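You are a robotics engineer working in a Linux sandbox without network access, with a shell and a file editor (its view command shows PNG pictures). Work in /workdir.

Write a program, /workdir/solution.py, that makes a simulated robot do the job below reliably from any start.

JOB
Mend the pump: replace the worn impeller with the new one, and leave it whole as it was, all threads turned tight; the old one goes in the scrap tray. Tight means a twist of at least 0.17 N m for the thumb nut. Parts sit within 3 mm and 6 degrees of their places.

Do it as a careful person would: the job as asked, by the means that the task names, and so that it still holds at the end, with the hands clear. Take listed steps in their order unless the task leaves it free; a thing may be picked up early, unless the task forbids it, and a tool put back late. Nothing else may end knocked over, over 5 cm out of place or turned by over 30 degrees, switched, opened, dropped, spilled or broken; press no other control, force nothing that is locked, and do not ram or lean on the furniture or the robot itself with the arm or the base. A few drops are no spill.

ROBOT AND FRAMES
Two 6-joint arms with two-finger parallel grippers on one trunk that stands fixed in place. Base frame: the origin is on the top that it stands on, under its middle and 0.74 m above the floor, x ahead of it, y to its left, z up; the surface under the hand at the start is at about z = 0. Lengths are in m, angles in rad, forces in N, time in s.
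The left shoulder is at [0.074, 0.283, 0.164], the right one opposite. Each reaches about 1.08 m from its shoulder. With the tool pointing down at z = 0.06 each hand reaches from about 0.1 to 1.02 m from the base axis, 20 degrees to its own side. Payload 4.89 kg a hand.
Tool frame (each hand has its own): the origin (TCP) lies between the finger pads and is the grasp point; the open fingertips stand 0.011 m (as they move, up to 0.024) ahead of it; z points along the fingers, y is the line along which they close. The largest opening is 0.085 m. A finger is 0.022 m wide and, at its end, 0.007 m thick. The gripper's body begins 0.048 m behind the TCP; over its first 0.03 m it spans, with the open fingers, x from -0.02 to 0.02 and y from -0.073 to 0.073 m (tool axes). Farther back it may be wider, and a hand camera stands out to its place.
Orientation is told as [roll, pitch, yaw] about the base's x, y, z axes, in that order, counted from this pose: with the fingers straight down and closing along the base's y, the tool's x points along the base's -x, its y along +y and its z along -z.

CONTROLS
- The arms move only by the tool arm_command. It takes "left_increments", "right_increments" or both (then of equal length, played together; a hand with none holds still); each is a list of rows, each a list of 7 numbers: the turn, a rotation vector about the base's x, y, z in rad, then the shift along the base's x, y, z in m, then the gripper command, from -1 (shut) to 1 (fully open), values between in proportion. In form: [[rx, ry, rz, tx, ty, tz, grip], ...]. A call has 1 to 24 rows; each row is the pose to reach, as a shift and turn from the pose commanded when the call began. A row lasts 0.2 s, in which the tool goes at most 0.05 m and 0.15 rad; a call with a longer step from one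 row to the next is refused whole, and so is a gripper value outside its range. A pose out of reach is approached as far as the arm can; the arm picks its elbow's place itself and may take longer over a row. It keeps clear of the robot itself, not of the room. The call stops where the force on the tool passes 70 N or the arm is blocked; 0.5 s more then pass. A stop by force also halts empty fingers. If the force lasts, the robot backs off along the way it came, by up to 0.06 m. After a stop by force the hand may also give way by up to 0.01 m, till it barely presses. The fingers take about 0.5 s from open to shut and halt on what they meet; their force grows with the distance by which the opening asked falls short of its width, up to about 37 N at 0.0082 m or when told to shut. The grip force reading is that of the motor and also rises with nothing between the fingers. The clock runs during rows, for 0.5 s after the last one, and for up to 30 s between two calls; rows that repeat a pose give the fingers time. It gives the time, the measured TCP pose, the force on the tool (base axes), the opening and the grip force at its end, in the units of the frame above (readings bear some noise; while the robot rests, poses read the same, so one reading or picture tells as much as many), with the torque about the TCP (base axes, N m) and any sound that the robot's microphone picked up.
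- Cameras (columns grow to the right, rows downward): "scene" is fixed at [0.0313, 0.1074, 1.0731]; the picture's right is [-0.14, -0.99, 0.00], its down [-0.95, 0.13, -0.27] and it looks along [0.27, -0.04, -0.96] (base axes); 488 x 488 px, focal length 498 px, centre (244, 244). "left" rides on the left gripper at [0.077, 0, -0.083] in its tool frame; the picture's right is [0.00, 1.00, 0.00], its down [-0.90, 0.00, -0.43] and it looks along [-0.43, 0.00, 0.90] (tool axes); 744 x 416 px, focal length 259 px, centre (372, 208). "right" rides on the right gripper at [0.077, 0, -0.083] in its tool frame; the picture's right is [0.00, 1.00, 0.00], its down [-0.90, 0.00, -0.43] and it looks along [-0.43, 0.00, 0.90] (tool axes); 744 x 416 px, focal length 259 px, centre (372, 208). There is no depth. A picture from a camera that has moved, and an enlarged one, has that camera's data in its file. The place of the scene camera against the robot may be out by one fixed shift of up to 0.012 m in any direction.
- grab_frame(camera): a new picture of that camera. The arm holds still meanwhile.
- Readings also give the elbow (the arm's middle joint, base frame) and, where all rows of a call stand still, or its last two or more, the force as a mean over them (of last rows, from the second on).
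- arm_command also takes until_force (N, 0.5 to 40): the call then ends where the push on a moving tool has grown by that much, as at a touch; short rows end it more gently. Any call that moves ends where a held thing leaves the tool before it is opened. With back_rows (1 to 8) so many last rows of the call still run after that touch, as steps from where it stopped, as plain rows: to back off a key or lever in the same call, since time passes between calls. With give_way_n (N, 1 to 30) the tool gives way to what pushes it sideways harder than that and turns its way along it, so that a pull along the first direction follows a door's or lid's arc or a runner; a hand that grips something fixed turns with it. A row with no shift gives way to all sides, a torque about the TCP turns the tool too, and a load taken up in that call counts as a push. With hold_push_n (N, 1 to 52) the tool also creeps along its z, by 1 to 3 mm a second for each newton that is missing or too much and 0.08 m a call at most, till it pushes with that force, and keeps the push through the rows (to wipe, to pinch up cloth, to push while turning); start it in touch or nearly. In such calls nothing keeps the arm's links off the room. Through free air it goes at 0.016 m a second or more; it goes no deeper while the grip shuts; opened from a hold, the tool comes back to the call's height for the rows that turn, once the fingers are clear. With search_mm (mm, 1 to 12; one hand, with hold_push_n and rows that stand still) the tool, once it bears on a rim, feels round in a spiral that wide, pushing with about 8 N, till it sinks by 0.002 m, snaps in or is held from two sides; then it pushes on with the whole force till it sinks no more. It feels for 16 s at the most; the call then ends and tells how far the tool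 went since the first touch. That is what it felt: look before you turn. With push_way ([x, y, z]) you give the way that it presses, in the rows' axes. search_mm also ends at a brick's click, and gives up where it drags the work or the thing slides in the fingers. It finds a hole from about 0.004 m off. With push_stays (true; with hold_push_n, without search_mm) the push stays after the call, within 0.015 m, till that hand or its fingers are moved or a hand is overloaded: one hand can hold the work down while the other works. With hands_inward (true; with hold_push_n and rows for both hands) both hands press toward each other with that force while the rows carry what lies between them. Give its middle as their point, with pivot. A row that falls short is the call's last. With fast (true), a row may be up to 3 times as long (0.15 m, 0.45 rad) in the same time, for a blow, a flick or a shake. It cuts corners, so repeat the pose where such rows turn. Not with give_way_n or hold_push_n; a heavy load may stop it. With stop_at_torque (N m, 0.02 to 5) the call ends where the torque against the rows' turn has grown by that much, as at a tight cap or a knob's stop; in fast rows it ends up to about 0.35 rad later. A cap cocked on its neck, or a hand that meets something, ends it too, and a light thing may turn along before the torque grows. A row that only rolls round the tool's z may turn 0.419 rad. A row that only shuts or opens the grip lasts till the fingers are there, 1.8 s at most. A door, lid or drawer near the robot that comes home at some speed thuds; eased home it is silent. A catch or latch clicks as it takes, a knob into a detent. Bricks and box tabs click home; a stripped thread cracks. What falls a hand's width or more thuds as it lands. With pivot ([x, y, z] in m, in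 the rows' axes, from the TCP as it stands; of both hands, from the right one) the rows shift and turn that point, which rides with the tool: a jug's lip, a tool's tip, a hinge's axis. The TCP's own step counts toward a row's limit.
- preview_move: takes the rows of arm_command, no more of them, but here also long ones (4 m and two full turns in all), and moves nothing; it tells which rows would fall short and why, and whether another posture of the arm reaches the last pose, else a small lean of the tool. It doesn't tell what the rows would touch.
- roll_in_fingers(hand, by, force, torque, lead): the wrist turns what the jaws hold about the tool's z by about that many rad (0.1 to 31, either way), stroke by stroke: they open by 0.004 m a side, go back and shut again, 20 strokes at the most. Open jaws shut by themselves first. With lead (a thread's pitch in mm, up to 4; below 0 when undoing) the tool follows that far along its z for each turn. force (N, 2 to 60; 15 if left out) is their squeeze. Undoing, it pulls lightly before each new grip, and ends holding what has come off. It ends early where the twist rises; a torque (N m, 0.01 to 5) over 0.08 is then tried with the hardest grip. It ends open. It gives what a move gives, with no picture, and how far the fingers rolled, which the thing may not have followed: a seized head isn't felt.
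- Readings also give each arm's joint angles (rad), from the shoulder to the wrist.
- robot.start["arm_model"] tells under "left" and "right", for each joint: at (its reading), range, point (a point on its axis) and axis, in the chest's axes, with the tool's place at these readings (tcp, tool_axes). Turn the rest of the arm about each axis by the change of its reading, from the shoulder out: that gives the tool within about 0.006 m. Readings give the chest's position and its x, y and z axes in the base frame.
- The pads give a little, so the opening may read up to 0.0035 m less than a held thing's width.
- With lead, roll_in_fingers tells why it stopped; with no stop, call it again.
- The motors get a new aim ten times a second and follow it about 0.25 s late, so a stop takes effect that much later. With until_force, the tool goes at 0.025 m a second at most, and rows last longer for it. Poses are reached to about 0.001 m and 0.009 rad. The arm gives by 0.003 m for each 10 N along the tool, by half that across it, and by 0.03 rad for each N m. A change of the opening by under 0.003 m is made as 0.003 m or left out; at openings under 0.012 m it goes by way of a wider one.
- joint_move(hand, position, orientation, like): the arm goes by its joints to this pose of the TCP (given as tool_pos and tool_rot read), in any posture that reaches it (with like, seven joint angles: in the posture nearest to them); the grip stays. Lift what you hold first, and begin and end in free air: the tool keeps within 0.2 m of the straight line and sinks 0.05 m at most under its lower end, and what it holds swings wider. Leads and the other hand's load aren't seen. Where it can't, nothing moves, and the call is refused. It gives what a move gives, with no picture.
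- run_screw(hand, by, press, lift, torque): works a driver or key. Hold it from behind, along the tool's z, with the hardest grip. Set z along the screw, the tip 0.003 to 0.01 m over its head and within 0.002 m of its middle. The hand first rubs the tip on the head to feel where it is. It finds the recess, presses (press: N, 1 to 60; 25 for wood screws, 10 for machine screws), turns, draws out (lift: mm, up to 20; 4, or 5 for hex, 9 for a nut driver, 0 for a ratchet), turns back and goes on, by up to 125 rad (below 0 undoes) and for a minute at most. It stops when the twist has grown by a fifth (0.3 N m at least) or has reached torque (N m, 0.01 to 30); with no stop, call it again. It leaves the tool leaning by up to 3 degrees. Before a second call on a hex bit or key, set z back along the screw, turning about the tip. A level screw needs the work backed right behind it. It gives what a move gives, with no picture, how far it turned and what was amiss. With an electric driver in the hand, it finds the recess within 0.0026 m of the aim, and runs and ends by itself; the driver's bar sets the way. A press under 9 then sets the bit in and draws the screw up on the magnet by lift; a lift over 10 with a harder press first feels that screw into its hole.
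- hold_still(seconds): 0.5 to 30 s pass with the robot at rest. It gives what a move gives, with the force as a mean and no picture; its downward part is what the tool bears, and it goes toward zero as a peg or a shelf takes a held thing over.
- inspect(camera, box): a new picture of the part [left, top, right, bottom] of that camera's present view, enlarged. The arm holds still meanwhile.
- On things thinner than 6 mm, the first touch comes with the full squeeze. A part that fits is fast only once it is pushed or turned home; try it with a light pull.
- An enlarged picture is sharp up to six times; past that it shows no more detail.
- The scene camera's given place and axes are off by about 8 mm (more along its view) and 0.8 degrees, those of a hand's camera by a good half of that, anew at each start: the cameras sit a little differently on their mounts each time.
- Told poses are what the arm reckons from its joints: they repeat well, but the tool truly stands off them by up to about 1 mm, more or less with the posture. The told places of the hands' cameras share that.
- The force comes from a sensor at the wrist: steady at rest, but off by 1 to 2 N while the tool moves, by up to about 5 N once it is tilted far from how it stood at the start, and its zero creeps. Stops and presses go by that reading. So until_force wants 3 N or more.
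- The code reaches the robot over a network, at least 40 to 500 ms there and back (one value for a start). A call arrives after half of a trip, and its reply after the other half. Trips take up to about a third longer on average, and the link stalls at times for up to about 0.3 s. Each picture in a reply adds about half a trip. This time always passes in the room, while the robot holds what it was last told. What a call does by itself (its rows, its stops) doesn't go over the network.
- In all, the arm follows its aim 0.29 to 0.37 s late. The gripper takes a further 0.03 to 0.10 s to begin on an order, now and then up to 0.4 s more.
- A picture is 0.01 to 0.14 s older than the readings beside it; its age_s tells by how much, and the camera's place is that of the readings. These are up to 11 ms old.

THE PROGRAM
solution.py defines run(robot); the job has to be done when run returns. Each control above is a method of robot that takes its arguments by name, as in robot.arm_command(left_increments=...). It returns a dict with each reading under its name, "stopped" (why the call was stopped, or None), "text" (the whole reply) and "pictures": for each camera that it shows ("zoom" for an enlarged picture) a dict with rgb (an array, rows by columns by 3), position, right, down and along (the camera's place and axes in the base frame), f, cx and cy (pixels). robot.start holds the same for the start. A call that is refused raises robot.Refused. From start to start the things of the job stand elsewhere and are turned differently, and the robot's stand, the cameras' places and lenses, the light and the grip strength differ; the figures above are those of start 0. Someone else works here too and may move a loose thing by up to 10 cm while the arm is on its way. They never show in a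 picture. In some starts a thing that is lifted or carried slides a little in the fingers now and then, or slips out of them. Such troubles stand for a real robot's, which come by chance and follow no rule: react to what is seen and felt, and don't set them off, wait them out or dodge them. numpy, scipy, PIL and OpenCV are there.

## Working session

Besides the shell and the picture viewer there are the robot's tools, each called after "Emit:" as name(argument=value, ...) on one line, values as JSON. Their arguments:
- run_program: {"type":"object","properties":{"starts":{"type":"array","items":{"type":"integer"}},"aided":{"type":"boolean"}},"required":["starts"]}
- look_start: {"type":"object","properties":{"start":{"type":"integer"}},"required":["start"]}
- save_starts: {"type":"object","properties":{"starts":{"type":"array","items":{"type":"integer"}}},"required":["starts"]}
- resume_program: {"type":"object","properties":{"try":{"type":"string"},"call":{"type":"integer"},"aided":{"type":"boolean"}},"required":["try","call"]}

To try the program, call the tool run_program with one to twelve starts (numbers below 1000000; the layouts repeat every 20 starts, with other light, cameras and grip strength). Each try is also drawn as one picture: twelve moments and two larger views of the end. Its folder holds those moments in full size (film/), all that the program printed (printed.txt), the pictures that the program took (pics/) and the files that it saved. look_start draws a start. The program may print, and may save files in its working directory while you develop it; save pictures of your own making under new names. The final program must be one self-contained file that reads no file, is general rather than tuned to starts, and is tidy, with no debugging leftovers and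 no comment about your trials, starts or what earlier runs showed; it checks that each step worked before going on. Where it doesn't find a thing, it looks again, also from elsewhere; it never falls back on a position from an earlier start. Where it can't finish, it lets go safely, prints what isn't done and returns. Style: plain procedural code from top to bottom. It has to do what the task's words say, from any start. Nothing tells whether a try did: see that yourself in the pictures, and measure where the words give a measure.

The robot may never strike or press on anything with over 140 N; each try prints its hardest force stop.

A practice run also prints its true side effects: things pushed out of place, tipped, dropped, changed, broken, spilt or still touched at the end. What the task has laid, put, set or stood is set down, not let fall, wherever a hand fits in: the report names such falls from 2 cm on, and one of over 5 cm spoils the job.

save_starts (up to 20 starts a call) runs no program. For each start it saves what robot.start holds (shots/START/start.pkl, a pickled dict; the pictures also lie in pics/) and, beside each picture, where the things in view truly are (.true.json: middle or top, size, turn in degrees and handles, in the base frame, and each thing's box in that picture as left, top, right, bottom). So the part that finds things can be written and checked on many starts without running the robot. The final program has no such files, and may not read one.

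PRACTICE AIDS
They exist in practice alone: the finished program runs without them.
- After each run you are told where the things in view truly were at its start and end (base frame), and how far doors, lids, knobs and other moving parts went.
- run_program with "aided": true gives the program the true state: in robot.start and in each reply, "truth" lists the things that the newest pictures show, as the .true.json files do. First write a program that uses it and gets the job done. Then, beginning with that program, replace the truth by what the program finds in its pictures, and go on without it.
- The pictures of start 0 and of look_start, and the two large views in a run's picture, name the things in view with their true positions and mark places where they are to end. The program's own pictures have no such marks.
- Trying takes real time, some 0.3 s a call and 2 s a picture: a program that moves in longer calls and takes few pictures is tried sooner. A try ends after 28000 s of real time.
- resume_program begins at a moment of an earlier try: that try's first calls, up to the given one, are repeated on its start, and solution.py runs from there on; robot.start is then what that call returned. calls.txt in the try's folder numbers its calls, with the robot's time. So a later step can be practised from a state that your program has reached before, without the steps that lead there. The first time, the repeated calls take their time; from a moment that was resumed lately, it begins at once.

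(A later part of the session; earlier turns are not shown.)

View /workdir/pics/m2.png

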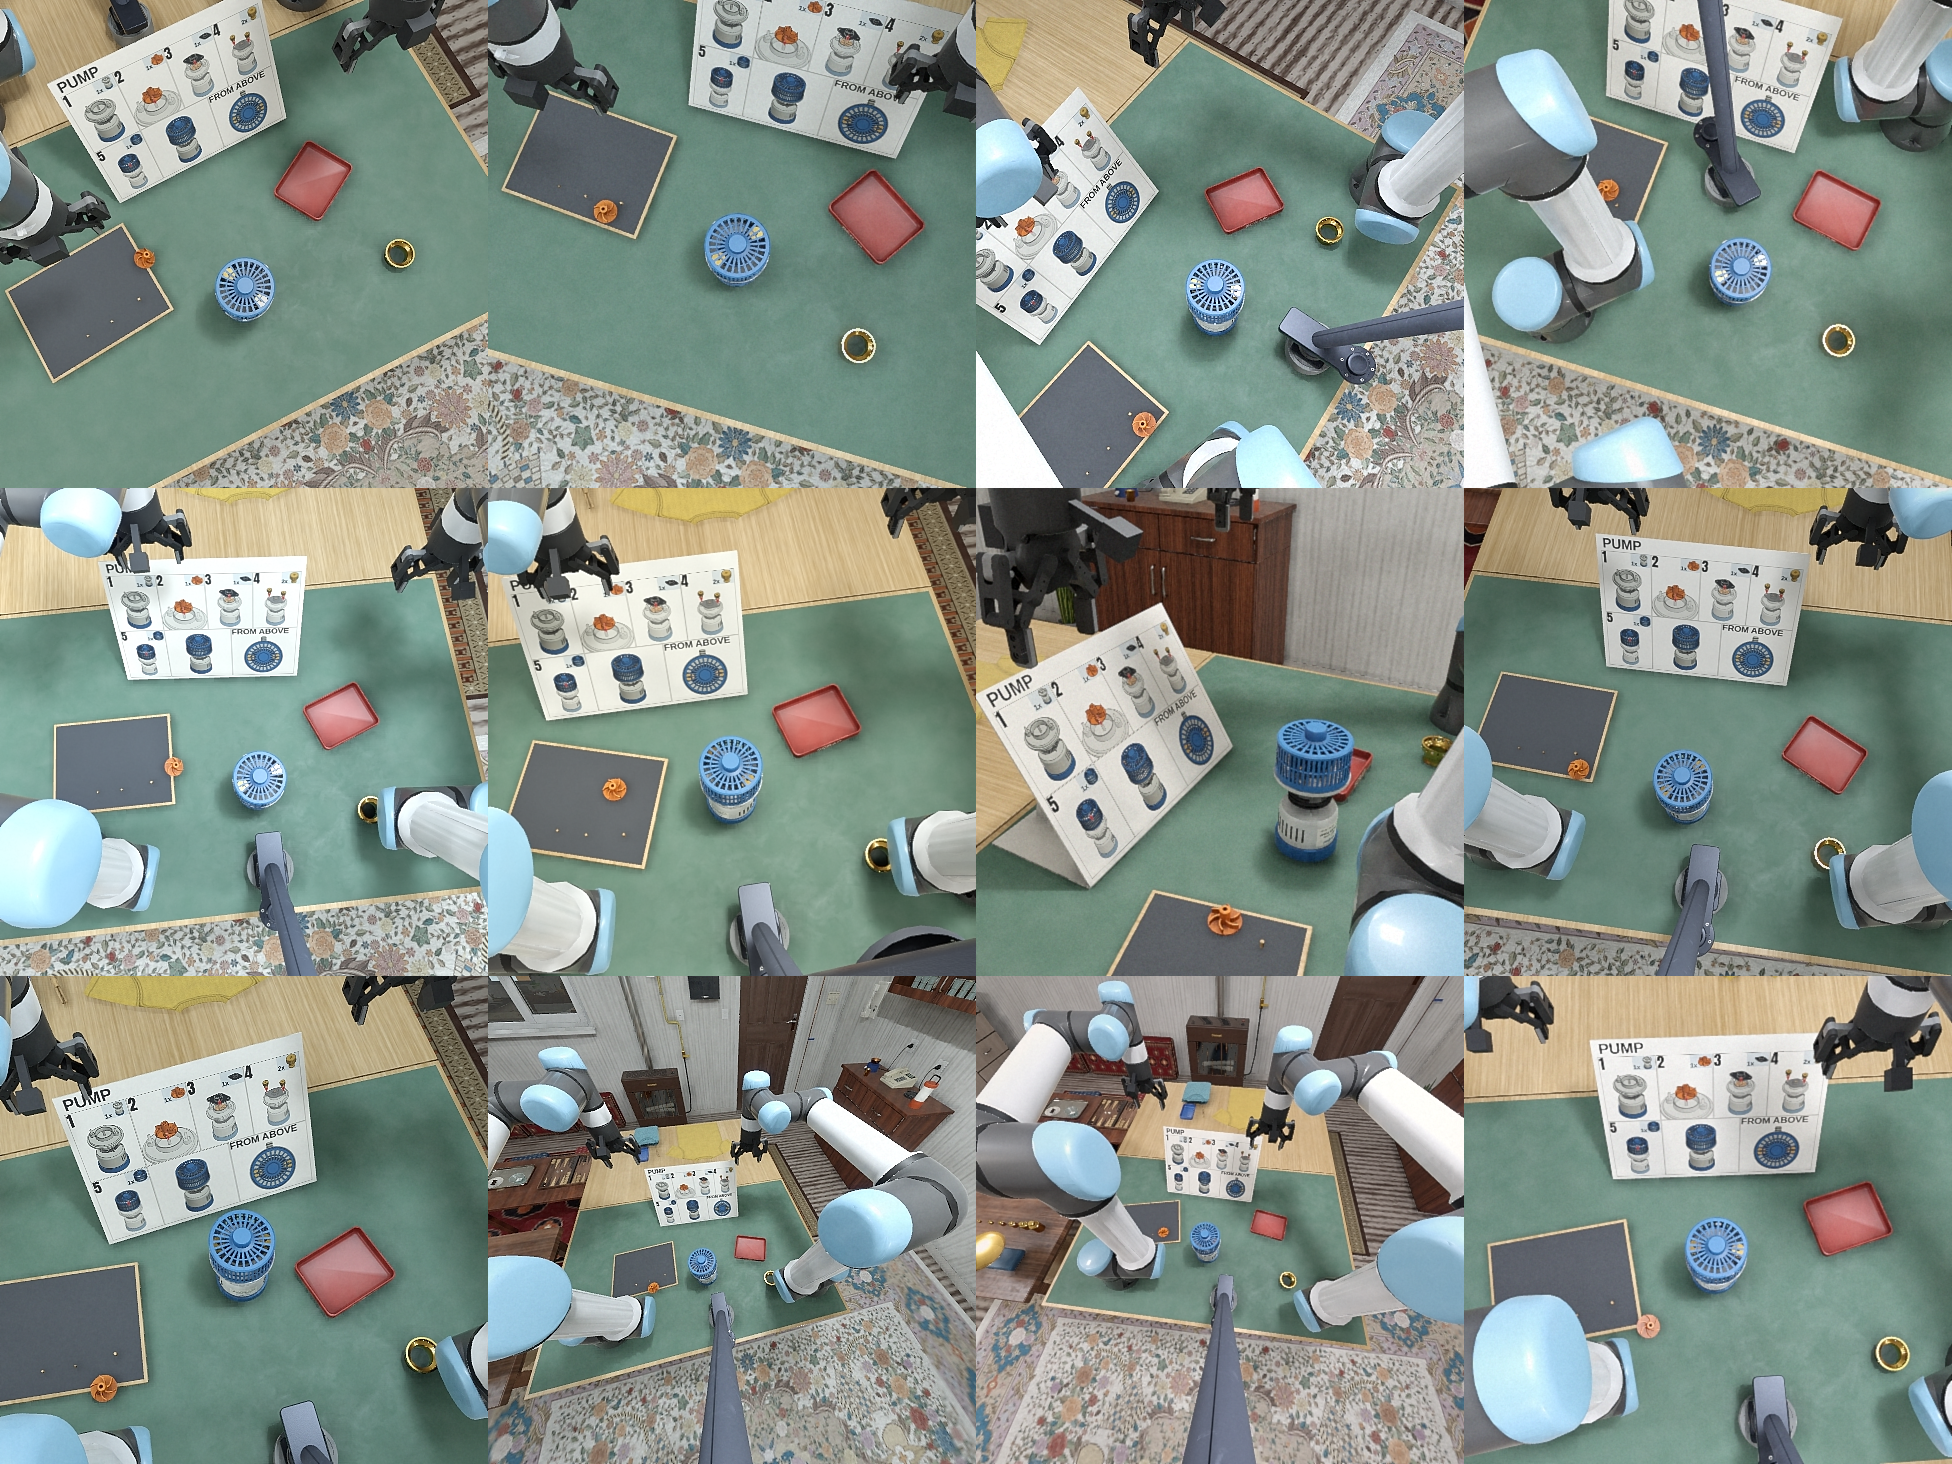

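```bash
mkdir -p /workdir/dev; cd /workdir; cat > dev/base.py <<'EOF'
import numpy as np, cv2
from scipy.spatial.transform import Rotation as Rot
R0 = np.diag([-1.0, 1.0, -1.0])
class S: pass
def init(robot):
    S.robot = robot; S.r = robot.start
    S.cmd = {h: pose(h) for h in ('left','right')}
    S.grip = {h: (1.0 if S.r[h+'_opening']>0.083 else (-1.0 if S.r[h+'_grasp_force']>5 else S.r[h+'_opening']/0.0425-1)) for h in ('left','right')}
def rot(yaw=0, pitch=0, roll=0):
    return Rot.from_euler('xyz', [roll, pitch, yaw]).as_matrix() @ R0
def pose(h):
    r=S.r
    return np.array(r[h+'_tool_pos']), Rot.from_euler('xyz', r[h+'_tool_rot']).as_matrix() @ R0
def show(h, tag=''):
    r=S.r
    print(tag, 't',r['time_s'], r[h+'_tool_pos'], r[h+'_tool_rot'], 'F',r[h+'_wrist_force'], 'T',r[h+'_torque'], 'o',r[h+'_opening'], 'g',r[h+'_grasp_force'], 'stop',r['stopped'], [ (k,v) for k,v in r.items() if 'sound' in k])
def extra():
    print('   TEXT:', ' | '.join(l for l in S.r['text'].split('\n') if not l.startswith(('left_','right_','chest','time_s'))))
def go(h, p=None, R=None, w=None, step=0.04, astep=0.13, hold=0, **kw):
    p0, Ra = S.cmd[h]
    p = p0 if p is None else np.array(p, float); R = Ra if R is None else R
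    if w is not None: S.grip[h] = float(np.clip(w/0.0425-1, -1, 1))
    rv = Rot.from_matrix(R @ Ra.T).as_rotvec()
    n = max(1, int(np.ceil(max(np.linalg.norm(p-p0)/step, np.linalg.norm(rv)/astep))))
    k = 0
    while k < n:
        m = min(24-hold, n-k)
        rows = [list(rv*i/n)+list((p-p0)*i/n)+[S.grip[h]] for i in range(1, m+1)]
        k += m
        if k==n: rows += [rows[-1]]*hold
        S.r = S.robot.arm_command(**{h+'_increments': rows}, **kw)
        if S.r['stopped'] or kw:
            S.cmd[h] = pose(h)
            if S.r['stopped']: return S.r
    if not kw: S.cmd[h] = (p, R)
    return S.r
def call(h,name,**kw):
    S.r=getattr(S.robot,name)(**kw); S.cmd[h]=pose(h); show(h,name); extra(); return S.r
def truth(name, r=None):
    t=(r or S.robot.start)['truth']
    if isinstance(t,dict): t=t.get('things',t)
    return [x for x in t if x['name']==name]
def proj(pic, P):
    d=np.asarray(P)-pic['position']
    z=d@pic['along']
    return np.stack([pic['cx']+pic['f']*(d@pic['right'])/z, pic['cy']+pic['f']*(d@pic['down'])/z],-1)
def zoom(h, P, rad):
    pic=S.robot.grab_frame(camera=h)['pictures'][h]
    u=proj(pic,P); d=(np.asarray(P)-pic['position'])@pic['along']; k=rad*pic['f']/d
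    H,W=pic['rgb'].shape[:2]
    box=[int(max(0,u[0]-k)),int(max(0,u[1]-k)),int(min(W,u[0]+k)),int(min(H,u[1]+k))]
    r=S.robot.inspect(camera=h, box=box); z=r['pictures']['zoom']
    print('zoom',box,z['rgb'].shape,z['f'],z['cx'],z['cy'])
    return z
def look_pose(P, dist, yaw, pitch=0.0):
    R=rot(yaw,pitch); al=R@np.array([-0.43,0,0.903]); c=np.asarray(P)-al*dist
    return c-R@np.array([0.077,0,-0.083]), R
EOF
cat > dev/e1.py <<'EOF'
def run(robot):
    init(robot)
    print(robot.start['truth'])
    h='left'
    for box in ([190,60,330,260],[60,60,200,260],[310,60,450,260],[0,120,120,260]):
        r=robot.inspect(camera=h,box=box)
    print(r.keys(), r['text'])
    st=np.array(truth('pump strainer')[0]['centre'])
    imp=np.array(truth('new impeller')[0]['centre'])
    go(h,[0.35,0.30,0.36]); show(h)
    print(S.r['pictures'].keys(), S.r['text'])
    p,R=look_pose(imp,0.17,0.0); go(h,[p[0],p[1],0.3],R); go(h,p); show(h)
    zoom(h,imp,0.035)
    go(h,[p[0],p[1],0.3])
    p,R=look_pose(st+[0,0,0.02],0.20,-1.57); go(h,[p[0],p[1],0.32],R); go(h,p); show(h)
    zoom(h,st,0.08)
    h='right'
    p,R=look_pose(st+[0,0,-0.03],0.26,1.57,-0.8); print(p); go(h,[0.3,-0.25,0.35],rot(1.57)); show(h)
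    go('left',[0.3,0.35,0.35])
    go(h,p,R); show(h)
    zoom(h,st+[0,0,-0.03],0.09)
EOF
cat dev/base.py dev/e1.py > solution.py
```

```text
(no output)
```

Emit:
run_program(starts=[0], aided=true)

```text
start 0: the program ran to its end; ended at 29 s after 19 calls; force stops 0; side effects: none; picture: runs/002_start0/film.png
truly, at the start (base frame, m): roof cooler pump middle [0.213, 0.062, 0.083], turned -113.0 degrees; new impeller middle [0.296, 0.264, 0.021], turned -8.0 degrees; pump cover middle [0.207, 0.064, 0.159], turned -113.0 degrees; thumb nut middle [0.221, 0.098, 0.167], turned -113.0 degrees; thumb nut middle [0.194, 0.031, 0.167], turned -113.0 degrees; pump strainer middle [0.207, 0.064, 0.167], turned -113.0 degrees; scrap top [0.257, -0.187, 0.004], turned -104.0 degrees; pump leaflet middle [0.577, 0.187, 0.133], turned -91.0 degrees
truly, at the end (base frame, m): roof cooler pump middle [0.213, 0.062, 0.083], turned -113.0 degrees; new impeller middle [0.296, 0.264, 0.021], turned -8.0 degrees; pump cover middle [0.207, 0.064, 0.159], turned -113.0 degrees; thumb nut middle [0.221, 0.098, 0.167], turned -113.0 degrees; thumb nut middle [0.194, 0.031, 0.167], turned -113.0 degrees; pump strainer middle [0.207, 0.064, 0.167], turned -113.0 degrees; scrap top [0.257, -0.187, 0.004], turned -104.0 degrees; scrap tray middle [0.257, -0.187, 0.011], turned -104.0 degrees; teapot crown middle [0.1, -0.19, 0.018], turned -84.0 degrees; spares board middle [0.263, 0.379, 0.01], turned -78.0 degrees; pump leaflet middle [0.577, 0.187, 0.133], turned -91.0 degrees
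.09, 0.056, 0.018], 'yaw': -113.0, 'tilt': 0, 'foot_top_z': [0.15, 0.168]}, {'name': 'thumb nut', 'centre': [0.221, 0.098, 0.167], 'size': [0.023, 0.023, 0.026], 'yaw': -113.0, 'tilt': 0, 'foot_top_z': [0.154, 0.18]}, {'name': 'thumb nut', 'centre': [0.194, 0.031, 0.167], 'size': [0.023, 0.023, 0.026], 'yaw': -113.0, 'tilt': 0, 'foot_top_z': [0.154, 0.18]}, {'name': 'pump strainer', 'centre': [0.207, 0.064, 0.167], 'size': [0.106, 0.106, 0.072], 'yaw': -113.0, 'tilt': 0, 'foot_top_z': [0.131, 0.203]}, {'name': 'scrap', 'top': [0.257, -0.187, 0.004], 'size': [0.144, 0.114], 'yaw': -104.0}, {'name': 'pump leaflet', 'centre': [0.577, 0.187, 0.133], 'size': [0.42, 0.193, 0.265], 'yaw': -91.0, 'tilt': 0, 'foot_top_z': [0.0, 0.265]}]
dict_keys(['stopped', 'text', '2.97 times; it has an f, cx and cy of its own', 'truth', 'pictures']) 2.97 times; it has an f, cx and cy of its own
 t 4.9 [0.3502, 0.3003, 0.3599] [0.0, -0.004, 0.0] F [0.2, -0.8, 0.2] T [0.12, 0.03, -0.01] o 0.0851 g 0.1 stop None []
dict_keys([]) time_s: 4.9
left_tool_pos: [0.3502, 0.3003, 0.3599]
left_tool_rot: [0.0, -0.004, 0.0]
left_wrist_force: [0.2, -0.8, 0.2]
left_torque: [0.12, 0.03, -0.01]
left_opening: 0.0851
left_grasp_force: 0.1
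left_joint angles: [-0.049, -0.499, 0.0, 1.904, 1.408, 1.571, -0.049]
left_elbow: [-0.1429, 0.403, 0.537]
right_tool_pos: [0.5449, -0.1329, 0.3471]
right_tool_rot: [0.0, 0.002, 0.0]
right_wrist_force: [-0.1, 0.0, -0.1]
right_torque: [0.0, -0.01, 0.0]
right_opening: 0.0851
right_grasp_force: 0.1
right_joint angles: [0.295, 0.131, 0.0, 1.429, 1.56, 1.571, 0.295]
right_elbow: [0.111, -0.3971, 0.5849]
left joints allow a turn about the tool's z of: [2.967, -2.967]
chest position: [-0.0001, 0.0001, 0.1639]
chest axes: [[1.0, 0.0001, 0.0], [-0.0001, 1.0, 0.0], [0.0, 0.0, 1.0]]
 t 8.9 [0.2997, 0.2644, 0.0917] [0.0, 0.002, 0.0] F [0.0, -0.4, 0.6] T [0.06, 0.02, 0.02] o 0.0851 g 0.0 stop None []
zoom [317, 155, 423, 261] (416, 744, 3) 1018.0 379.8 208.0
 t 17.5 [0.2071, 0.0731, 0.2848] [0.002, 0.002, -1.567] F [0.6, -0.3, 0.2] T [0.03, 0.09, 0.01] o 0.0851 g 0.1 stop None []
zoom [277, 103, 467, 292] (416, 744, 3) 570.9 372.0 231.1
[ 0.20689399 -0.06912566  0.21778215]
 t 22.7 [0.2996, -0.2503, 0.3494] [-0.002, -0.002, 1.571] F [0.5, 0.3, 0.1] T [-0.02, 0.06, 0.0] o 0.0851 g 0.1 stop None []
 t 27.8 [0.2071, -0.0692, 0.2181] [0.0, -0.799, 1.569] F [-0.7, 0.7, 0.0] T [-0.06, -0.19, -0.08] o 0.0851 g 0.0 stop None []
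zoom [283, 117, 463, 296] (416, 744, 3) 602.8 369.7 211.5
```

```bash
cd /workdir; ls -R runs/002_start0 | head -70; cat runs/002_start0/calls.txt | cut -c1-150
```

```text
runs/002_start0:
calls.txt
film
film.png
pics
printed.txt
solution.py

runs/002_start0/film:
00_0s.png
01_7s.png
02_7s.png
03_12s.png
04_12s.png
05_18s.png
06_18s.png
07_23s.png
08_23s.png
09_28s.png
10_28s.png
11_29s.png

runs/002_start0/pics:
000_left.json
000_left.png
000_right.json
000_right.png
000_scene.json
000_scene.png
001_zoom.json
001_zoom.png
002_zoom.json
002_zoom.png
003_zoom.json
003_zoom.png
004_zoom.json
004_zoom.png
009_left.json
009_left.png
010_zoom.json
010_zoom.png
016_left.json
016_left.png
017_zoom.json
017_zoom.png
023_right.json
023_right.png
024_zoom.json
024_zoom.png
1 0.4 s inspect
2 1.0 s inspect
3 1.7 s inspect
4 2.4 s inspect
5 4.9 s arm_command
6 6.6 s arm_command
7 8.9 s arm_command
8 9.4 s grab_frame
9 10.0 s inspect
10 12.5 s arm_command
11 16.2 s arm_command
12 17.5 s arm_command
13 18.0 s grab_frame
14 18.8 s inspect
15 22.7 s arm_command
16 25.4 s arm_command
17 27.8 s arm_command
18 28.2 s grab_frame
19 28.8 s inspect
```

```bash
cd /workdir; cat > dev/mont.py <<'EOF'
import sys
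from PIL import Image
# usage: mont.py out cols [scale=..] [crop=l,t,r,b] files
out=sys.argv[1]; cols=int(sys.argv[2]); a=sys.argv[3:]
sc=1; crop=None
while '=' in a[0]:
    k,v=a.pop(0).split('=')
    if k=='scale': sc=float(v)
    if k=='crop': crop=[int(x) for x in v.split(',')]
ims=[Image.open(f).convert('RGB') for f in a]
if crop: ims=[i.crop(crop) for i in ims]
ims=[i.resize((int(i.width*sc),int(i.height*sc)),Image.LANCZOS) for i in ims]
W=max(i.width for i in ims);H=max(i.height for i in ims)
M=Image.new('RGB',(W*cols,H*((len(ims)+cols-1)//cols)))
for k,i in enumerate(ims): M.paste(i,((k%cols)*W,(k//cols)*H))
M.save(out); print(M.size)
EOF
P=runs/002_start0/pics; python3 dev/mont.py pics/a.png 2 $P/001_zoom.png $P/002_zoom.png $P/003_zoom.png $P/010_zoom.png $P/017_zoom.png $P/024_zoom.png
```

```text
(1488, 1248)
```

View /workdir/pics/a.png

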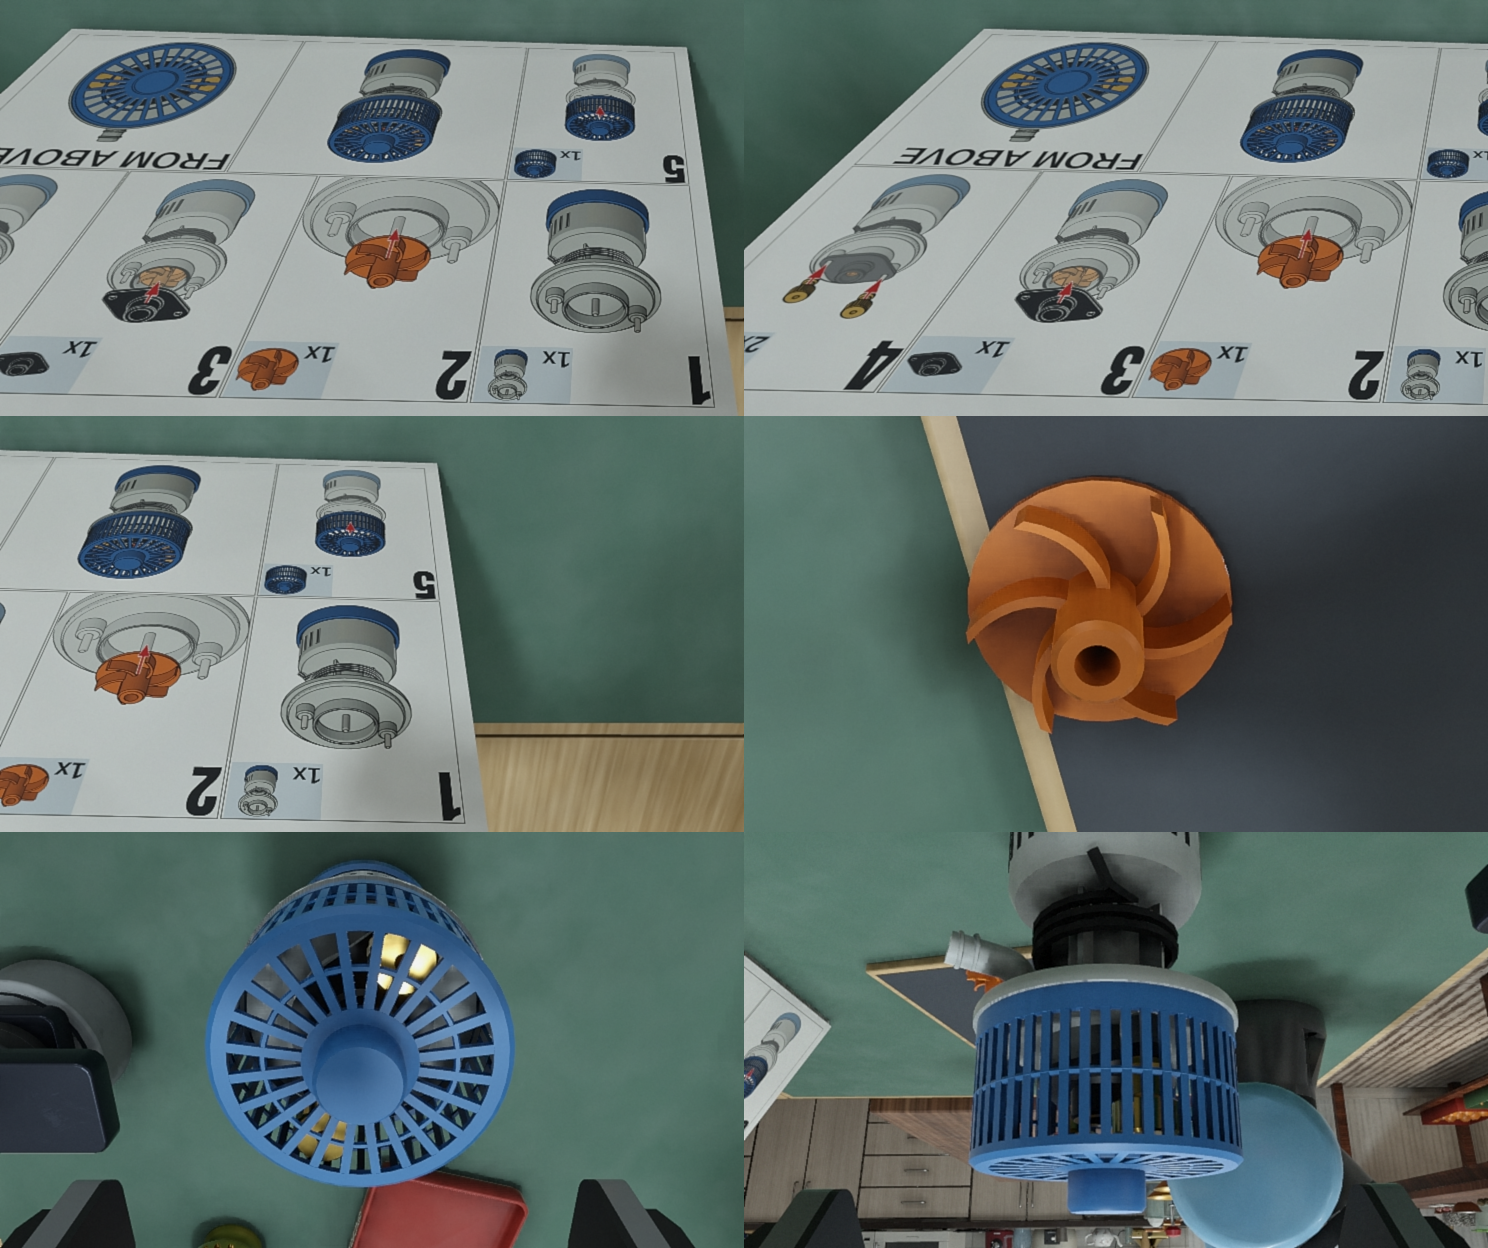

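```bash
cd /workdir; cat > dev/e2.py <<'EOF'
def run(robot):
    init(robot)
    h='left'
    st=np.array(truth('pump strainer')[0]['centre'])
    go(h,[0.35,0.30,0.36])
    R=rot(-1.57)
    go(h,[st[0],st[1],0.30],R,w=0.05); show(h)
    go(h,[st[0],st[1],0.214]); show(h)
    robot.grab_frame(camera=h)
    go(h,w=0,hold=4); show(h,'grip');extra()
    robot.grab_frame(camera=h)
    for i in range(6):
        go(h,S.cmd[h][0]+[0,0,0.002],hold=2); show(h,'up'); extra()
    r=robot.grab_frame(camera='scene'); print([(x['name'],x.get('centre')) for x in r['truth']])
    go(h,S.cmd[h][0]+[0,0,0.02],hold=2); show(h,'up'); extra()
    r=robot.grab_frame(camera='scene'); print([(x['name'],x.get('centre')) for x in r['truth']])
    robot.grab_frame(camera=h)
EOF
sed -i "s/print('   TEXT:', ' | '.join(l for l in S.r\['text'\].split('\\\\n') if not l.startswith(('left_','right_','chest','time_s'))))/t=' | '.join(l for l in S.r['text'].split('\\\\n') if not l.startswith(('left','right','chest','time_s')))\n    if t: print('   TEXT:', t)/" dev/base.py; grep -A3 "def extra" dev/base.py
cat dev/base.py dev/e2.py > solution.py
```

```text
def extra():
    t=' | '.join(l for l in S.r['text'].split('\n') if not l.startswith(('left','right','chest','time_s')))
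    if t: print('   TEXT:', t)
def go(h, p=None, R=None, w=None, step=0.04, astep=0.13, hold=0, **kw):
```

Emit:
run_program(starts=[0], aided=true)

```text
start 0: the program ran to its end; ended at 25 s after 16 calls; force stops 0; side effects: cp basket is still touched; picture: runs/003_start0/film.png
truly, at the start (base frame, m): roof cooler pump middle [0.213, 0.062, 0.083], turned -113.0 degrees; new impeller middle [0.296, 0.264, 0.021], turned -8.0 degrees; pump cover middle [0.207, 0.064, 0.159], turned -113.0 degrees; thumb nut middle [0.221, 0.098, 0.167], turned -113.0 degrees; thumb nut middle [0.194, 0.031, 0.167], turned -113.0 degrees; pump strainer middle [0.207, 0.064, 0.167], turned -113.0 degrees; scrap top [0.257, -0.187, 0.004], turned -104.0 degrees; pump leaflet middle [0.577, 0.187, 0.133], turned -91.0 degrees
truly, at the end (base frame, m): roof cooler pump middle [0.213, 0.062, 0.083], turned -113.0 degrees; pump cover middle [0.207, 0.064, 0.159], turned -113.0 degrees; thumb nut middle [0.221, 0.098, 0.167], turned -113.0 degrees; thumb nut middle [0.194, 0.031, 0.167], turned -113.0 degrees; pump strainer middle [0.206, 0.065, 0.199], turned -113.0 degrees; worn impeller middle [0.207, 0.064, 0.149], turned -113.0 degrees; scrap top [0.257, -0.187, 0.004], turned -104.0 degrees; scrap tray middle [0.257, -0.187, 0.011], turned -104.0 degrees; teapot crown middle [0.1, -0.19, 0.018], turned -84.0 degrees; spares board middle [0.263, 0.379, 0.01], turned -78.0 degrees; pump leaflet middle [0.577, 0.187, 0.133], turned -91.0 degrees
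 t 5.9 [0.2061, 0.0642, 0.2997] [0.002, 0.004, -1.571] F [0.0, 0.3, 0.1] T [-0.04, 0.01, -0.01] o 0.0504 g 0.1 stop None []
 t 7.6 [0.2069, 0.0638, 0.2142] [0.002, 0.002, -1.569] F [0.3, -1.1, 0.3] T [0.15, 0.03, 0.0] o 0.0504 g 0.1 stop None []
grip t 10.6 [0.2074, 0.0639, 0.2139] [0.004, 0.002, -1.569] F [4.1, -1.4, 0.2] T [0.12, 0.07, 0.0] o 0.0296 g 36.4 stop None []
up t 12.9 [0.2075, 0.0639, 0.2139] [0.004, 0.002, -1.569] F [1.5, -1.2, -5.7] T [0.1, 0.05, 0.0] o 0.0296 g 36.5 stop None []
up t 14.6 [0.2073, 0.064, 0.2139] [0.004, 0.002, -1.569] F [2.2, -1.3, -12.1] T [0.06, 0.06, 0.01] o 0.0296 g 36.2 stop None []
up t 16.3 [0.2065, 0.0638, 0.2201] [-0.002, 0.0, -1.569] F [-0.1, -0.5, 0.1] T [0.06, -0.01, 0.0] o 0.0296 g 36.9 stop None []
   TEXT: heard: pop
up t 18.0 [0.2067, 0.0637, 0.2218] [-0.002, 0.0, -1.569] F [0.4, -0.2, 0.1] T [0.03, 0.06, 0.0] o 0.0296 g 36.4 stop None []
up t 19.7 [0.2066, 0.0636, 0.2237] [-0.002, 0.0, -1.569] F [-0.1, -0.7, 0.0] T [0.09, 0.0, 0.01] o 0.0296 g 36.8 stop None []
up t 21.4 [0.2066, 0.0645, 0.226] [-0.002, 0.0, -1.569] F [0.2, -0.6, -0.5] T [0.09, 0.03, 0.0] o 0.0296 g 37.1 stop None []
[('roof cooler pump', [0.213, 0.062, 0.083]), ('pump cover', [0.207, 0.064, 0.159]), ('thumb nut', [0.221, 0.098, 0.167]), ('thumb nut', [0.194, 0.031, 0.167]), ('pump strainer', [0.206, 0.065, 0.179]), ('scrap', None), ('scrap tray', [0.257, -0.187, 0.011]), ('teapot crown', [0.1, -0.19, 0.018]), ('spares board', [0.263, 0.379, 0.01]), ('pump leaflet', [0.577, 0.187, 0.133])]
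up t 23.7 [0.2066, 0.0644, 0.2462] [-0.002, 0.0, -1.569] F [0.3, -0.2, -0.4] T [0.04, 0.04, 0.0] o 0.0296 g 36.6 stop None []
[('roof cooler pump', [0.213, 0.062, 0.083]), ('pump cover', [0.207, 0.064, 0.159]), ('thumb nut', [0.221, 0.098, 0.167]), ('thumb nut', [0.194, 0.031, 0.167]), ('pump strainer', [0.206, 0.065, 0.199]), ('scrap', None), ('scrap tray', [0.257, -0.187, 0.011]), ('teapot crown', [0.1, -0.19, 0.018]), ('spares board', [0.263, 0.379, 0.01]), ('pump leaflet', [0.577, 0.187, 0.133])]
```

```bash
cd /workdir; cat > dev/e3.py <<'EOF'
def run(robot):
    init(robot)
    h='left'
    c=np.array([0.207,0.064,0.0])
    go(h,[c[0],c[1],0.31])
    go(h,[0.37,0.17,0.31])
    go(h,[0.37,0.17,0.10]); show(h)
    go(h,[0.37,0.17,0.075],step=0.004,until_force=4); show(h,'down'); extra()
    go(h,w=0.05,hold=2); show(h)
    go(h,[0.37,0.17,0.30])
    P=c+[0,0,0.16]
    p,R=look_pose(P,0.17,-1.57); go(h,[p[0],p[1],0.30],R,w=0.085); go(h,p); show(h)
    zoom(h,P,0.06)
    p,R=look_pose(P,0.17,-0.4,-0.5); go(h,p,R); show(h)
    zoom(h,P,0.05)
    p,R=look_pose(P,0.17,-0.4,0.44); go(h,p+[0,0,0.02],R); show(h)
    zoom(h,P,0.06)
    print(S.robot.grab_frame(camera=h)['truth'])
EOF
cat dev/base.py dev/e3.py > solution.py
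```

```text
(no output)
```

Emit:
resume_program(try="runs/003_start0", call=14, aided=true)

```text
start 0: the program ran to its end; ended at 50 s after 17 calls; force stops 0; side effects: none; picture: runs/004_start0/film.png
truly, at the start (base frame, m): roof cooler pump middle [0.213, 0.062, 0.083], turned -113.0 degrees; new impeller middle [0.296, 0.264, 0.021], turned -8.0 degrees; pump cover middle [0.207, 0.064, 0.159], turned -113.0 degrees; thumb nut middle [0.221, 0.098, 0.167], turned -113.0 degrees; thumb nut middle [0.194, 0.031, 0.167], turned -113.0 degrees; pump strainer middle [0.207, 0.064, 0.167], turned -113.0 degrees; scrap top [0.257, -0.187, 0.004], turned -104.0 degrees; pump leaflet middle [0.577, 0.187, 0.133], turned -91.0 degrees
truly, at the end (base frame, m): roof cooler pump middle [0.213, 0.062, 0.083], turned -113.0 degrees; new impeller middle [0.296, 0.264, 0.021], turned -8.0 degrees; pump cover middle [0.207, 0.064, 0.159], turned -113.0 degrees; thumb nut middle [0.221, 0.098, 0.167], turned -113.0 degrees; thumb nut middle [0.194, 0.031, 0.167], turned -113.0 degrees; pump strainer middle [0.37, 0.17, 0.036], turned -112.0 degrees; worn impeller middle [0.207, 0.064, 0.149], turned -113.0 degrees; scrap top [0.257, -0.187, 0.004], turned -104.0 degrees; scrap tray middle [0.257, -0.187, 0.011], turned -104.0 degrees; teapot crown middle [0.1, -0.19, 0.018], turned -84.0 degrees; pump leaflet middle [0.577, 0.187, 0.133], turned -91.0 degrees; spares board middle [0.263, 0.379, 0.01], turned -78.0 degrees
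XT: stopped in row 7 (left hand): the force on the tool changed by as much as was asked; the commanded pose now lies on the row's line, as far along as the tool got
 t 33.8 [0.3705, 0.1695, 0.0832] [0.0, -0.002, -1.569] F [-0.3, 0.1, 0.7] T [-0.02, -0.03, 0.01] o 0.0504 g 0.1 stop None []
 t 39.7 [0.2067, 0.0602, 0.2306] [-0.002, 0.0, -1.569] F [-0.2, -0.1, 0.7] T [0.01, -0.04, 0.0] o 0.0851 g 0.0 stop None []
zoom [282, 117, 464, 298] (416, 744, 3) 596.2 369.7 209.1
 t 44.2 [0.1788, 0.0761, 0.224] [-0.005, -0.501, -0.4] F [-1.3, -1.9, -0.9] T [0.21, -0.24, 0.13] o 0.0851 g 0.1 stop None []
zoom [295, 132, 446, 283] (416, 744, 3) 714.6 376.1 209.4
 t 48.0 [0.2378, 0.0511, 0.2421] [-0.005, 0.442, -0.405] F [0.1, 1.2, 0.8] T [-0.21, 0.0, 0.09] o 0.0851 g 0.0 stop None []
zoom [290, 127, 453, 290] (416, 744, 3) 662.0 373.3 206.7
[{'name': 'roof cooler pump', 'centre': [0.213, 0.062, 0.083], 'size': [0.108, 0.121, 0.166], 'yaw': -113.0, 'tilt': 0, 'foot_top_z': [0.0, 0.166]}, {'name': 'new impeller', 'centre': [0.296, 0.264, 0.021], 'size': [0.044, 0.042, 0.024], 'yaw': -8.0, 'tilt': 0, 'foot_top_z': [0.009, 0.033]}, {'name': 'pump cover', 'centre': [0.207, 0.064, 0.159], 'size': [0.09, 0.056, 0.018], 'yaw': -113.0, 'tilt': 0, 'foot_top_z': [0.15, 0.168]}, {'name': 'thumb nut', 'centre': [0.221, 0.098, 0.167], 'size': [0.023, 0.023, 0.026], 'yaw': -113.0, 'tilt': 0, 'foot_top_z': [0.154, 0.18]}, {'name': 'thumb nut', 'centre': [0.194, 0.031, 0.167], 'size': [0.023, 0.023, 0.026], 'yaw': -113.0, 'tilt': 0, 'foot_top_z': [0.154, 0.18]}, {'name': 'pump strainer', 'centre': [0.37, 0.17, 0.036], 'size': [0.106, 0.106, 0.072], 'yaw': -112.0, 'tilt': 0, 'foot_top_z': [0.0, 0.072]}, {'name': 'worn impeller', 'centre': [0.207, 0.064, 0.149], 'size': [0.044, 0.042, 0.024], 'yaw': -113.0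, 'tilt': 0, 'foot_top_z': [0.137, 0.161]}, {'name': 'scrap', 'top': [0.257, -0.187, 0.004], 'size': [0.144, 0.114], 'yaw': -104.0}, {'name': 'scrap tray', 'centre': [0.257, -0.187, 0.011], 'size': [0.15, 0.12, 0.022], 'yaw': -104.0, 'tilt': 0, 'foot_top_z': [0.0, 0.022]}, {'name': 'teapot crown', 'centre': [0.1, -0.19, 0.018], 'size': [0.059, 0.059, 0.036], 'yaw': -84.0, 'tilt': 0, 'foot_top_z': [0.0, 0.036]}, {'name': 'pump leaflet', 'centre': [0.577, 0.187, 0.133], 'size': [0.42, 0.193, 0.265], 'yaw': -91.0, 'tilt': 0, 'foot_top_z': [0.0, 0.265]}, {'name': 'spares board', 'centre': [0.263, 0.379, 0.01], 'size': [0.28, 0.22, 0.019], 'yaw': -78.0, 'tilt': 0, 'foot_top_z': [0.0, 0.019]}]
```

```bash
cd /workdir; P=runs/004_start0/pics; ls $P; python3 dev/mont.py pics/a.png 2 $(ls $P/*zoom.png) $(ls $P/*left.png | tail -1)
```

```text
031_left.json
031_left.png
032_zoom.json
032_zoom.png
034_left.json
034_left.png
035_zoom.json
035_zoom.png
038_left.json
038_left.png
039_zoom.json
039_zoom.png
040_left.json
040_left.png
(1488, 832)
```

View /workdir/pics/a.png

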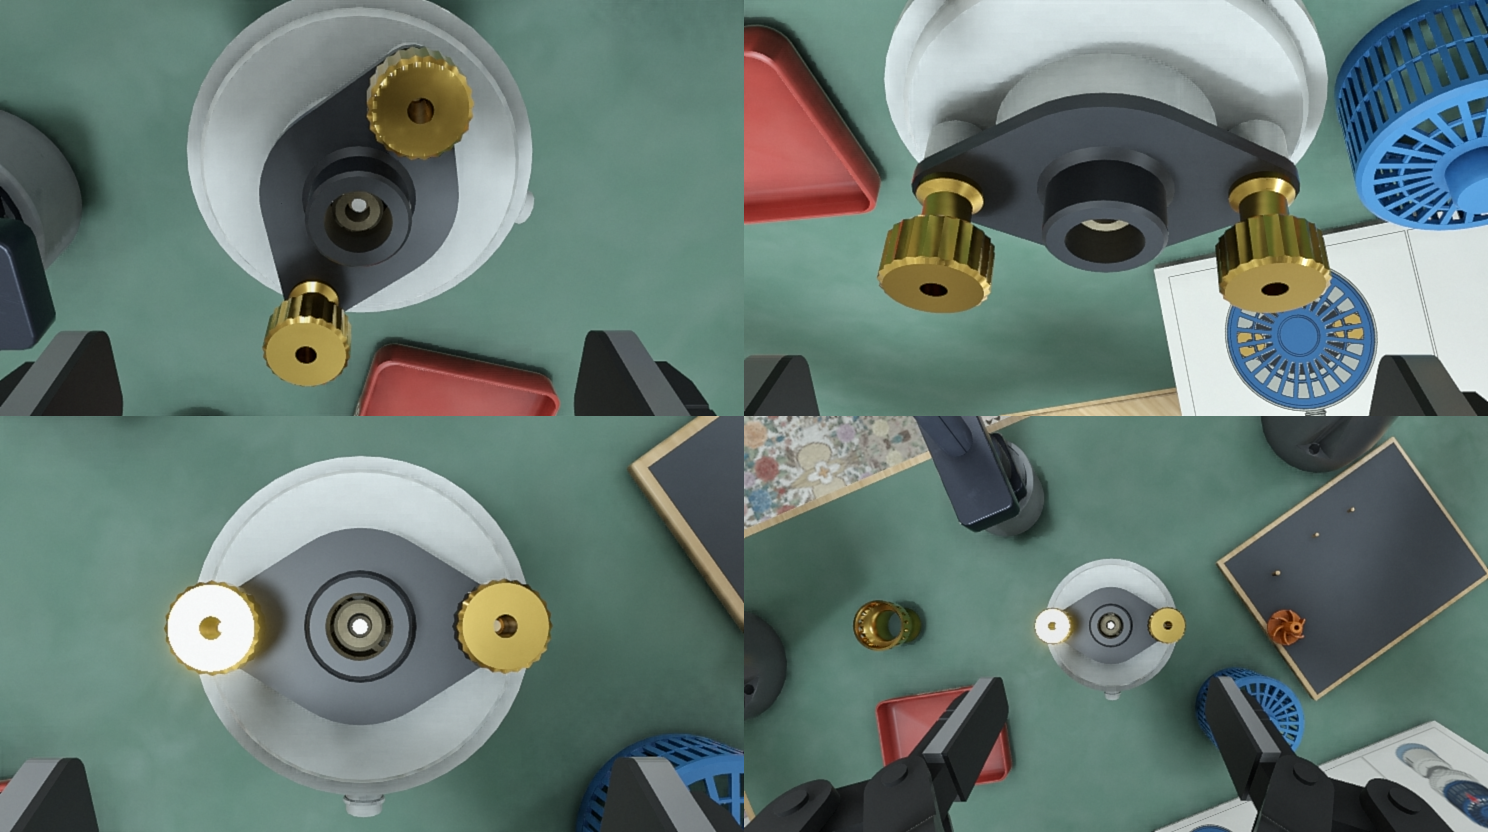

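```bash
cd /workdir; cat > dev/e4.py <<'EOF'
def nuts():
    print([(x['centre'],x['yaw'],x['tilt']) for x in S.robot.grab_frame(camera='scene')['truth'] if x['name']=='thumb nut'])
def run(robot):
    init(robot)
    h='left'
    n=np.array([0.221,0.0976,0.0])
    go(h,[n[0],n[1],0.25],rot(-1.57),w=0.04)
    go(h,[n[0],n[1],0.194],hold=2);show(h)
    robot.grab_frame(camera=h)
    print(S.r['left_joint angles'])
    call(h,'roll_in_fingers',hand=h,by=-3.14,force=40,lead=-1.0); nuts();print(S.r['text'])
    call(h,'roll_in_fingers',hand=h,by=-12.56,force=20,lead=-1.0); nuts()
    call(h,'roll_in_fingers',hand=h,by=-12.56,force=20,lead=-1.0); nuts()
    robot.grab_frame(camera=h)
EOF
cat dev/base.py dev/e4.py > solution.py; cat runs/004_start0/calls.txt | tail -4
```

```text
28 48.0 s arm_command
29 48.5 s grab_frame
30 49.1 s inspect
31 49.8 s grab_frame
```

Emit:
resume_program(try="runs/004_start0", call=28, aided=true)

```text
start 0: the program ran to its end; ended at 199 s after 10 calls; force stops 0; side effects: none; picture: runs/005_start0/film.png
truly, at the start (base frame, m): roof cooler pump middle [0.213, 0.062, 0.083], turned -113.0 degrees; new impeller middle [0.296, 0.264, 0.021], turned -8.0 degrees; pump cover middle [0.207, 0.064, 0.159], turned -113.0 degrees; thumb nut middle [0.221, 0.098, 0.167], turned -113.0 degrees; thumb nut middle [0.194, 0.031, 0.167], turned -113.0 degrees; pump strainer middle [0.207, 0.064, 0.167], turned -113.0 degrees; scrap top [0.257, -0.187, 0.004], turned -104.0 degrees; pump leaflet middle [0.577, 0.187, 0.133], turned -91.0 degrees
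truly, at the end (base frame, m): roof cooler pump middle [0.214, 0.063, 0.083], turned -112.0 degrees; new impeller middle [0.296, 0.264, 0.021], turned -8.0 degrees; pump cover middle [0.208, 0.066, 0.159], turned -112.0 degrees; thumb nut middle [0.222, 0.099, 0.171], turned 73.0 degrees; thumb nut middle [0.194, 0.033, 0.167], turned -112.0 degrees; pump strainer middle [0.37, 0.17, 0.036], turned -109.0 degrees; worn impeller middle [0.208, 0.066, 0.149], turned -112.0 degrees; scrap top [0.257, -0.187, 0.004], turned -104.0 degrees; spares board middle [0.263, 0.379, 0.01], turned -78.0 degrees; scrap tray middle [0.257, -0.187, 0.011], turned -104.0 degrees; teapot crown middle [0.1, -0.19, 0.018], turned -84.0 degrees; pump leaflet middle [0.577, 0.187, 0.133], turned -91.0 degrees
 t 53.0 [0.2209, 0.0976, 0.1942] [0.003, 0.002, -1.564] F [0.1, 0.0, 1.1] T [-0.02, 0.02, 0.01] o 0.0408 g 0.0 stop None []
[0.73, -0.323, 0.0, 2.234, 1.913, 1.574, -0.834]
roll_in_fingers t 72.7 [0.2213, 0.0977, 0.1947] [0.003, 0.002, 1.564] F [-0.3, -1.2, 1.0] T [0.16, -0.06, 0.01] o 0.0344 g 0.0 stop None []
   TEXT: fingers rolled: -3.142 | strokes: 3
[([0.221, 0.098, 0.167], 72.0, 0), ([0.194, 0.031, 0.167], -113.0, 0)]
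time_s: 72.7
left_tool_pos: [0.2213, 0.0977, 0.1947]
left_tool_rot: [0.003, 0.002, 1.564]
left_wrist_force: [-0.3, -1.2, 1.0]
left_mean force: [-0.32, -1.33, 1.03]
left_torque: [0.16, -0.06, 0.01]
left_opening: 0.0344
left_grasp_force: 0.0
left_joint angles: [0.723, -0.323, 0.0, 2.232, 1.908, 1.567, 2.286]
left_elbow: [-0.0461, 0.5039, 0.5669]
right_tool_pos: [0.5448, -0.1329, 0.3471]
right_tool_rot: [0.0, 0.002, 0.0]
right_wrist_force: [-0.1, -0.1, 0.0]
right_mean force: [-0.07, -0.05, 0.0]
right_torque: [0.01, -0.01, 0.0]
right_opening: 0.0851
right_grasp_force: 0.0
right_joint angles: [0.295, 0.131, 0.0, 1.429, 1.56, 1.571, 0.295]
right_elbow: [0.111, -0.3971, 0.5849]
chest position: [-0.0001, 0.0001, 0.1639]
chest axes: [[1.0, 0.0, 0.0], [0.0, 1.0, 0.0], [0.0, 0.0, 1.0]]
fingers rolled: -3.142
strokes: 3
roll_in_fingers t 134.9 [0.2214, 0.0985, 0.1965] [-0.007, -0.002, 1.546] F [-0.4, -0.1, 0.4] T [-0.01, -0.07, -0.02] o 0.0344 g 0.0 stop None []
   TEXT: fingers rolled: -12.566 | strokes: 5
[([0.221, 0.098, 0.169], 72.0, 0), ([0.194, 0.032, 0.167], -112.0, 0)]
roll_in_fingers t 197.4 [0.2222, 0.0989, 0.1985] [0.007, -0.011, 1.546] F [0.2, 0.4, 0.4] T [-0.06, 0.03, 0.0] o 0.0344 g 0.0 stop None []
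   TEXT: fingers rolled: -12.566 | strokes: 5
[([0.222, 0.099, 0.171], 73.0, 0), ([0.194, 0.033, 0.167], -112.0, 0)]
```

```bash
cd /workdir; cat > dev/e5.py <<'EOF'
def nuts():
    print([(x['centre'],x['yaw'],x['tilt']) for x in S.robot.grab_frame(camera='scene')['truth'] if x['name']=='thumb nut'])
def run(robot):
    init(robot)
    h='left'
    for i in range(3):
        r=call(h,'roll_in_fingers',hand=h,by=-31,force=20,lead=-1.0); nuts(); print([k for k in r.keys() if not k.startswith(('left','right'))])
        if r['left_opening']<0.026: break
    robot.grab_frame(camera=h)
    S.grip[h]=-1
    go(h,S.cmd[h][0]+[0,0,0.03],step=0.005); show(h); nuts()
    robot.grab_frame(camera=h)
    robot.inspect(camera=h,box=[272,200,472,416])
EOF
cat dev/base.py dev/e5.py > solution.py; cat runs/005_start0/calls.txt | tail -4
```

```text
35 135.3 s grab_frame
36 197.4 s roll_in_fingers
37 197.8 s grab_frame
38 198.5 s grab_frame
```

Emit:
resume_program(try="runs/005_start0", call=36, aided=true)

```text
start 0: the program ran to its end; ended at 264 s after 7 calls; force stops 0; side effects: cp nut0 is still touched; picture: runs/006_start0/film.png
truly, at the start (base frame, m): roof cooler pump middle [0.213, 0.062, 0.083], turned -113.0 degrees; new impeller middle [0.296, 0.264, 0.021], turned -8.0 degrees; pump cover middle [0.207, 0.064, 0.159], turned -113.0 degrees; thumb nut middle [0.221, 0.098, 0.167], turned -113.0 degrees; thumb nut middle [0.194, 0.031, 0.167], turned -113.0 degrees; pump strainer middle [0.207, 0.064, 0.167], turned -113.0 degrees; scrap top [0.257, -0.187, 0.004], turned -104.0 degrees; pump leaflet middle [0.577, 0.187, 0.133], turned -91.0 degrees
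truly, at the end (base frame, m): roof cooler pump middle [0.214, 0.064, 0.083], turned -112.0 degrees; new impeller middle [0.296, 0.264, 0.021], turned -8.0 degrees; pump cover middle [0.208, 0.066, 0.159], turned -112.0 degrees; thumb nut middle [0.222, 0.1, 0.207], turned 94.0 degrees; thumb nut middle [0.195, 0.033, 0.167], turned -112.0 degrees; pump strainer middle [0.37, 0.17, 0.036], turned -109.0 degrees; worn impeller middle [0.208, 0.067, 0.149], turned -112.0 degrees; scrap top [0.257, -0.187, 0.004], turned -104.0 degrees; spares board middle [0.263, 0.379, 0.01], turned -78.0 degrees; scrap tray middle [0.257, -0.187, 0.011], turned -104.0 degrees; teapot crown middle [0.1, -0.19, 0.018], turned -84.0 degrees; pump leaflet middle [0.577, 0.187, 0.133], turned -91.0 degrees
roll_in_fingers t 258.2 [0.2221, 0.1001, 0.2054] [0.016, -0.012, 1.895] F [-0.7, -0.4, -0.2] T [0.04, -0.1, -0.01] o 0.0221 g 36.8 stop it has come off its thread and is still held []
   TEXT: fingers rolled: -12.915 | strokes: 5 | stopped: it has come off its thread and is still held
[([0.222, 0.1, 0.177], 94.0, 1), ([0.195, 0.033, 0.167], -112.0, 0)]
['stopped', 'text', 'time_s', 'chest position', 'chest axes', 'fingers rolled', 'strokes', 'truth', 'pictures']
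 t 261.7 [0.222, 0.1003, 0.2354] [0.016, -0.014, 1.895] F [-0.3, -0.2, -0.4] T [0.01, -0.02, -0.02] o 0.0221 g 36.8 stop None []
[([0.222, 0.1, 0.207], 94.0, 1), ([0.195, 0.033, 0.167], -112.0, 0)]
```

```bash
cd /workdir; P=runs/006_start0/pics; ls $P; python3 dev/mont.py pics/a.png 2 $(ls $P/*left.png | tail -2) $(ls $P/*zoom.png)
```

```text
056_scene.json
056_scene.png
057_left.json
057_left.png
059_scene.json
059_scene.png
060_left.json
060_left.png
061_zoom.json
061_zoom.png
(1488, 832)
```

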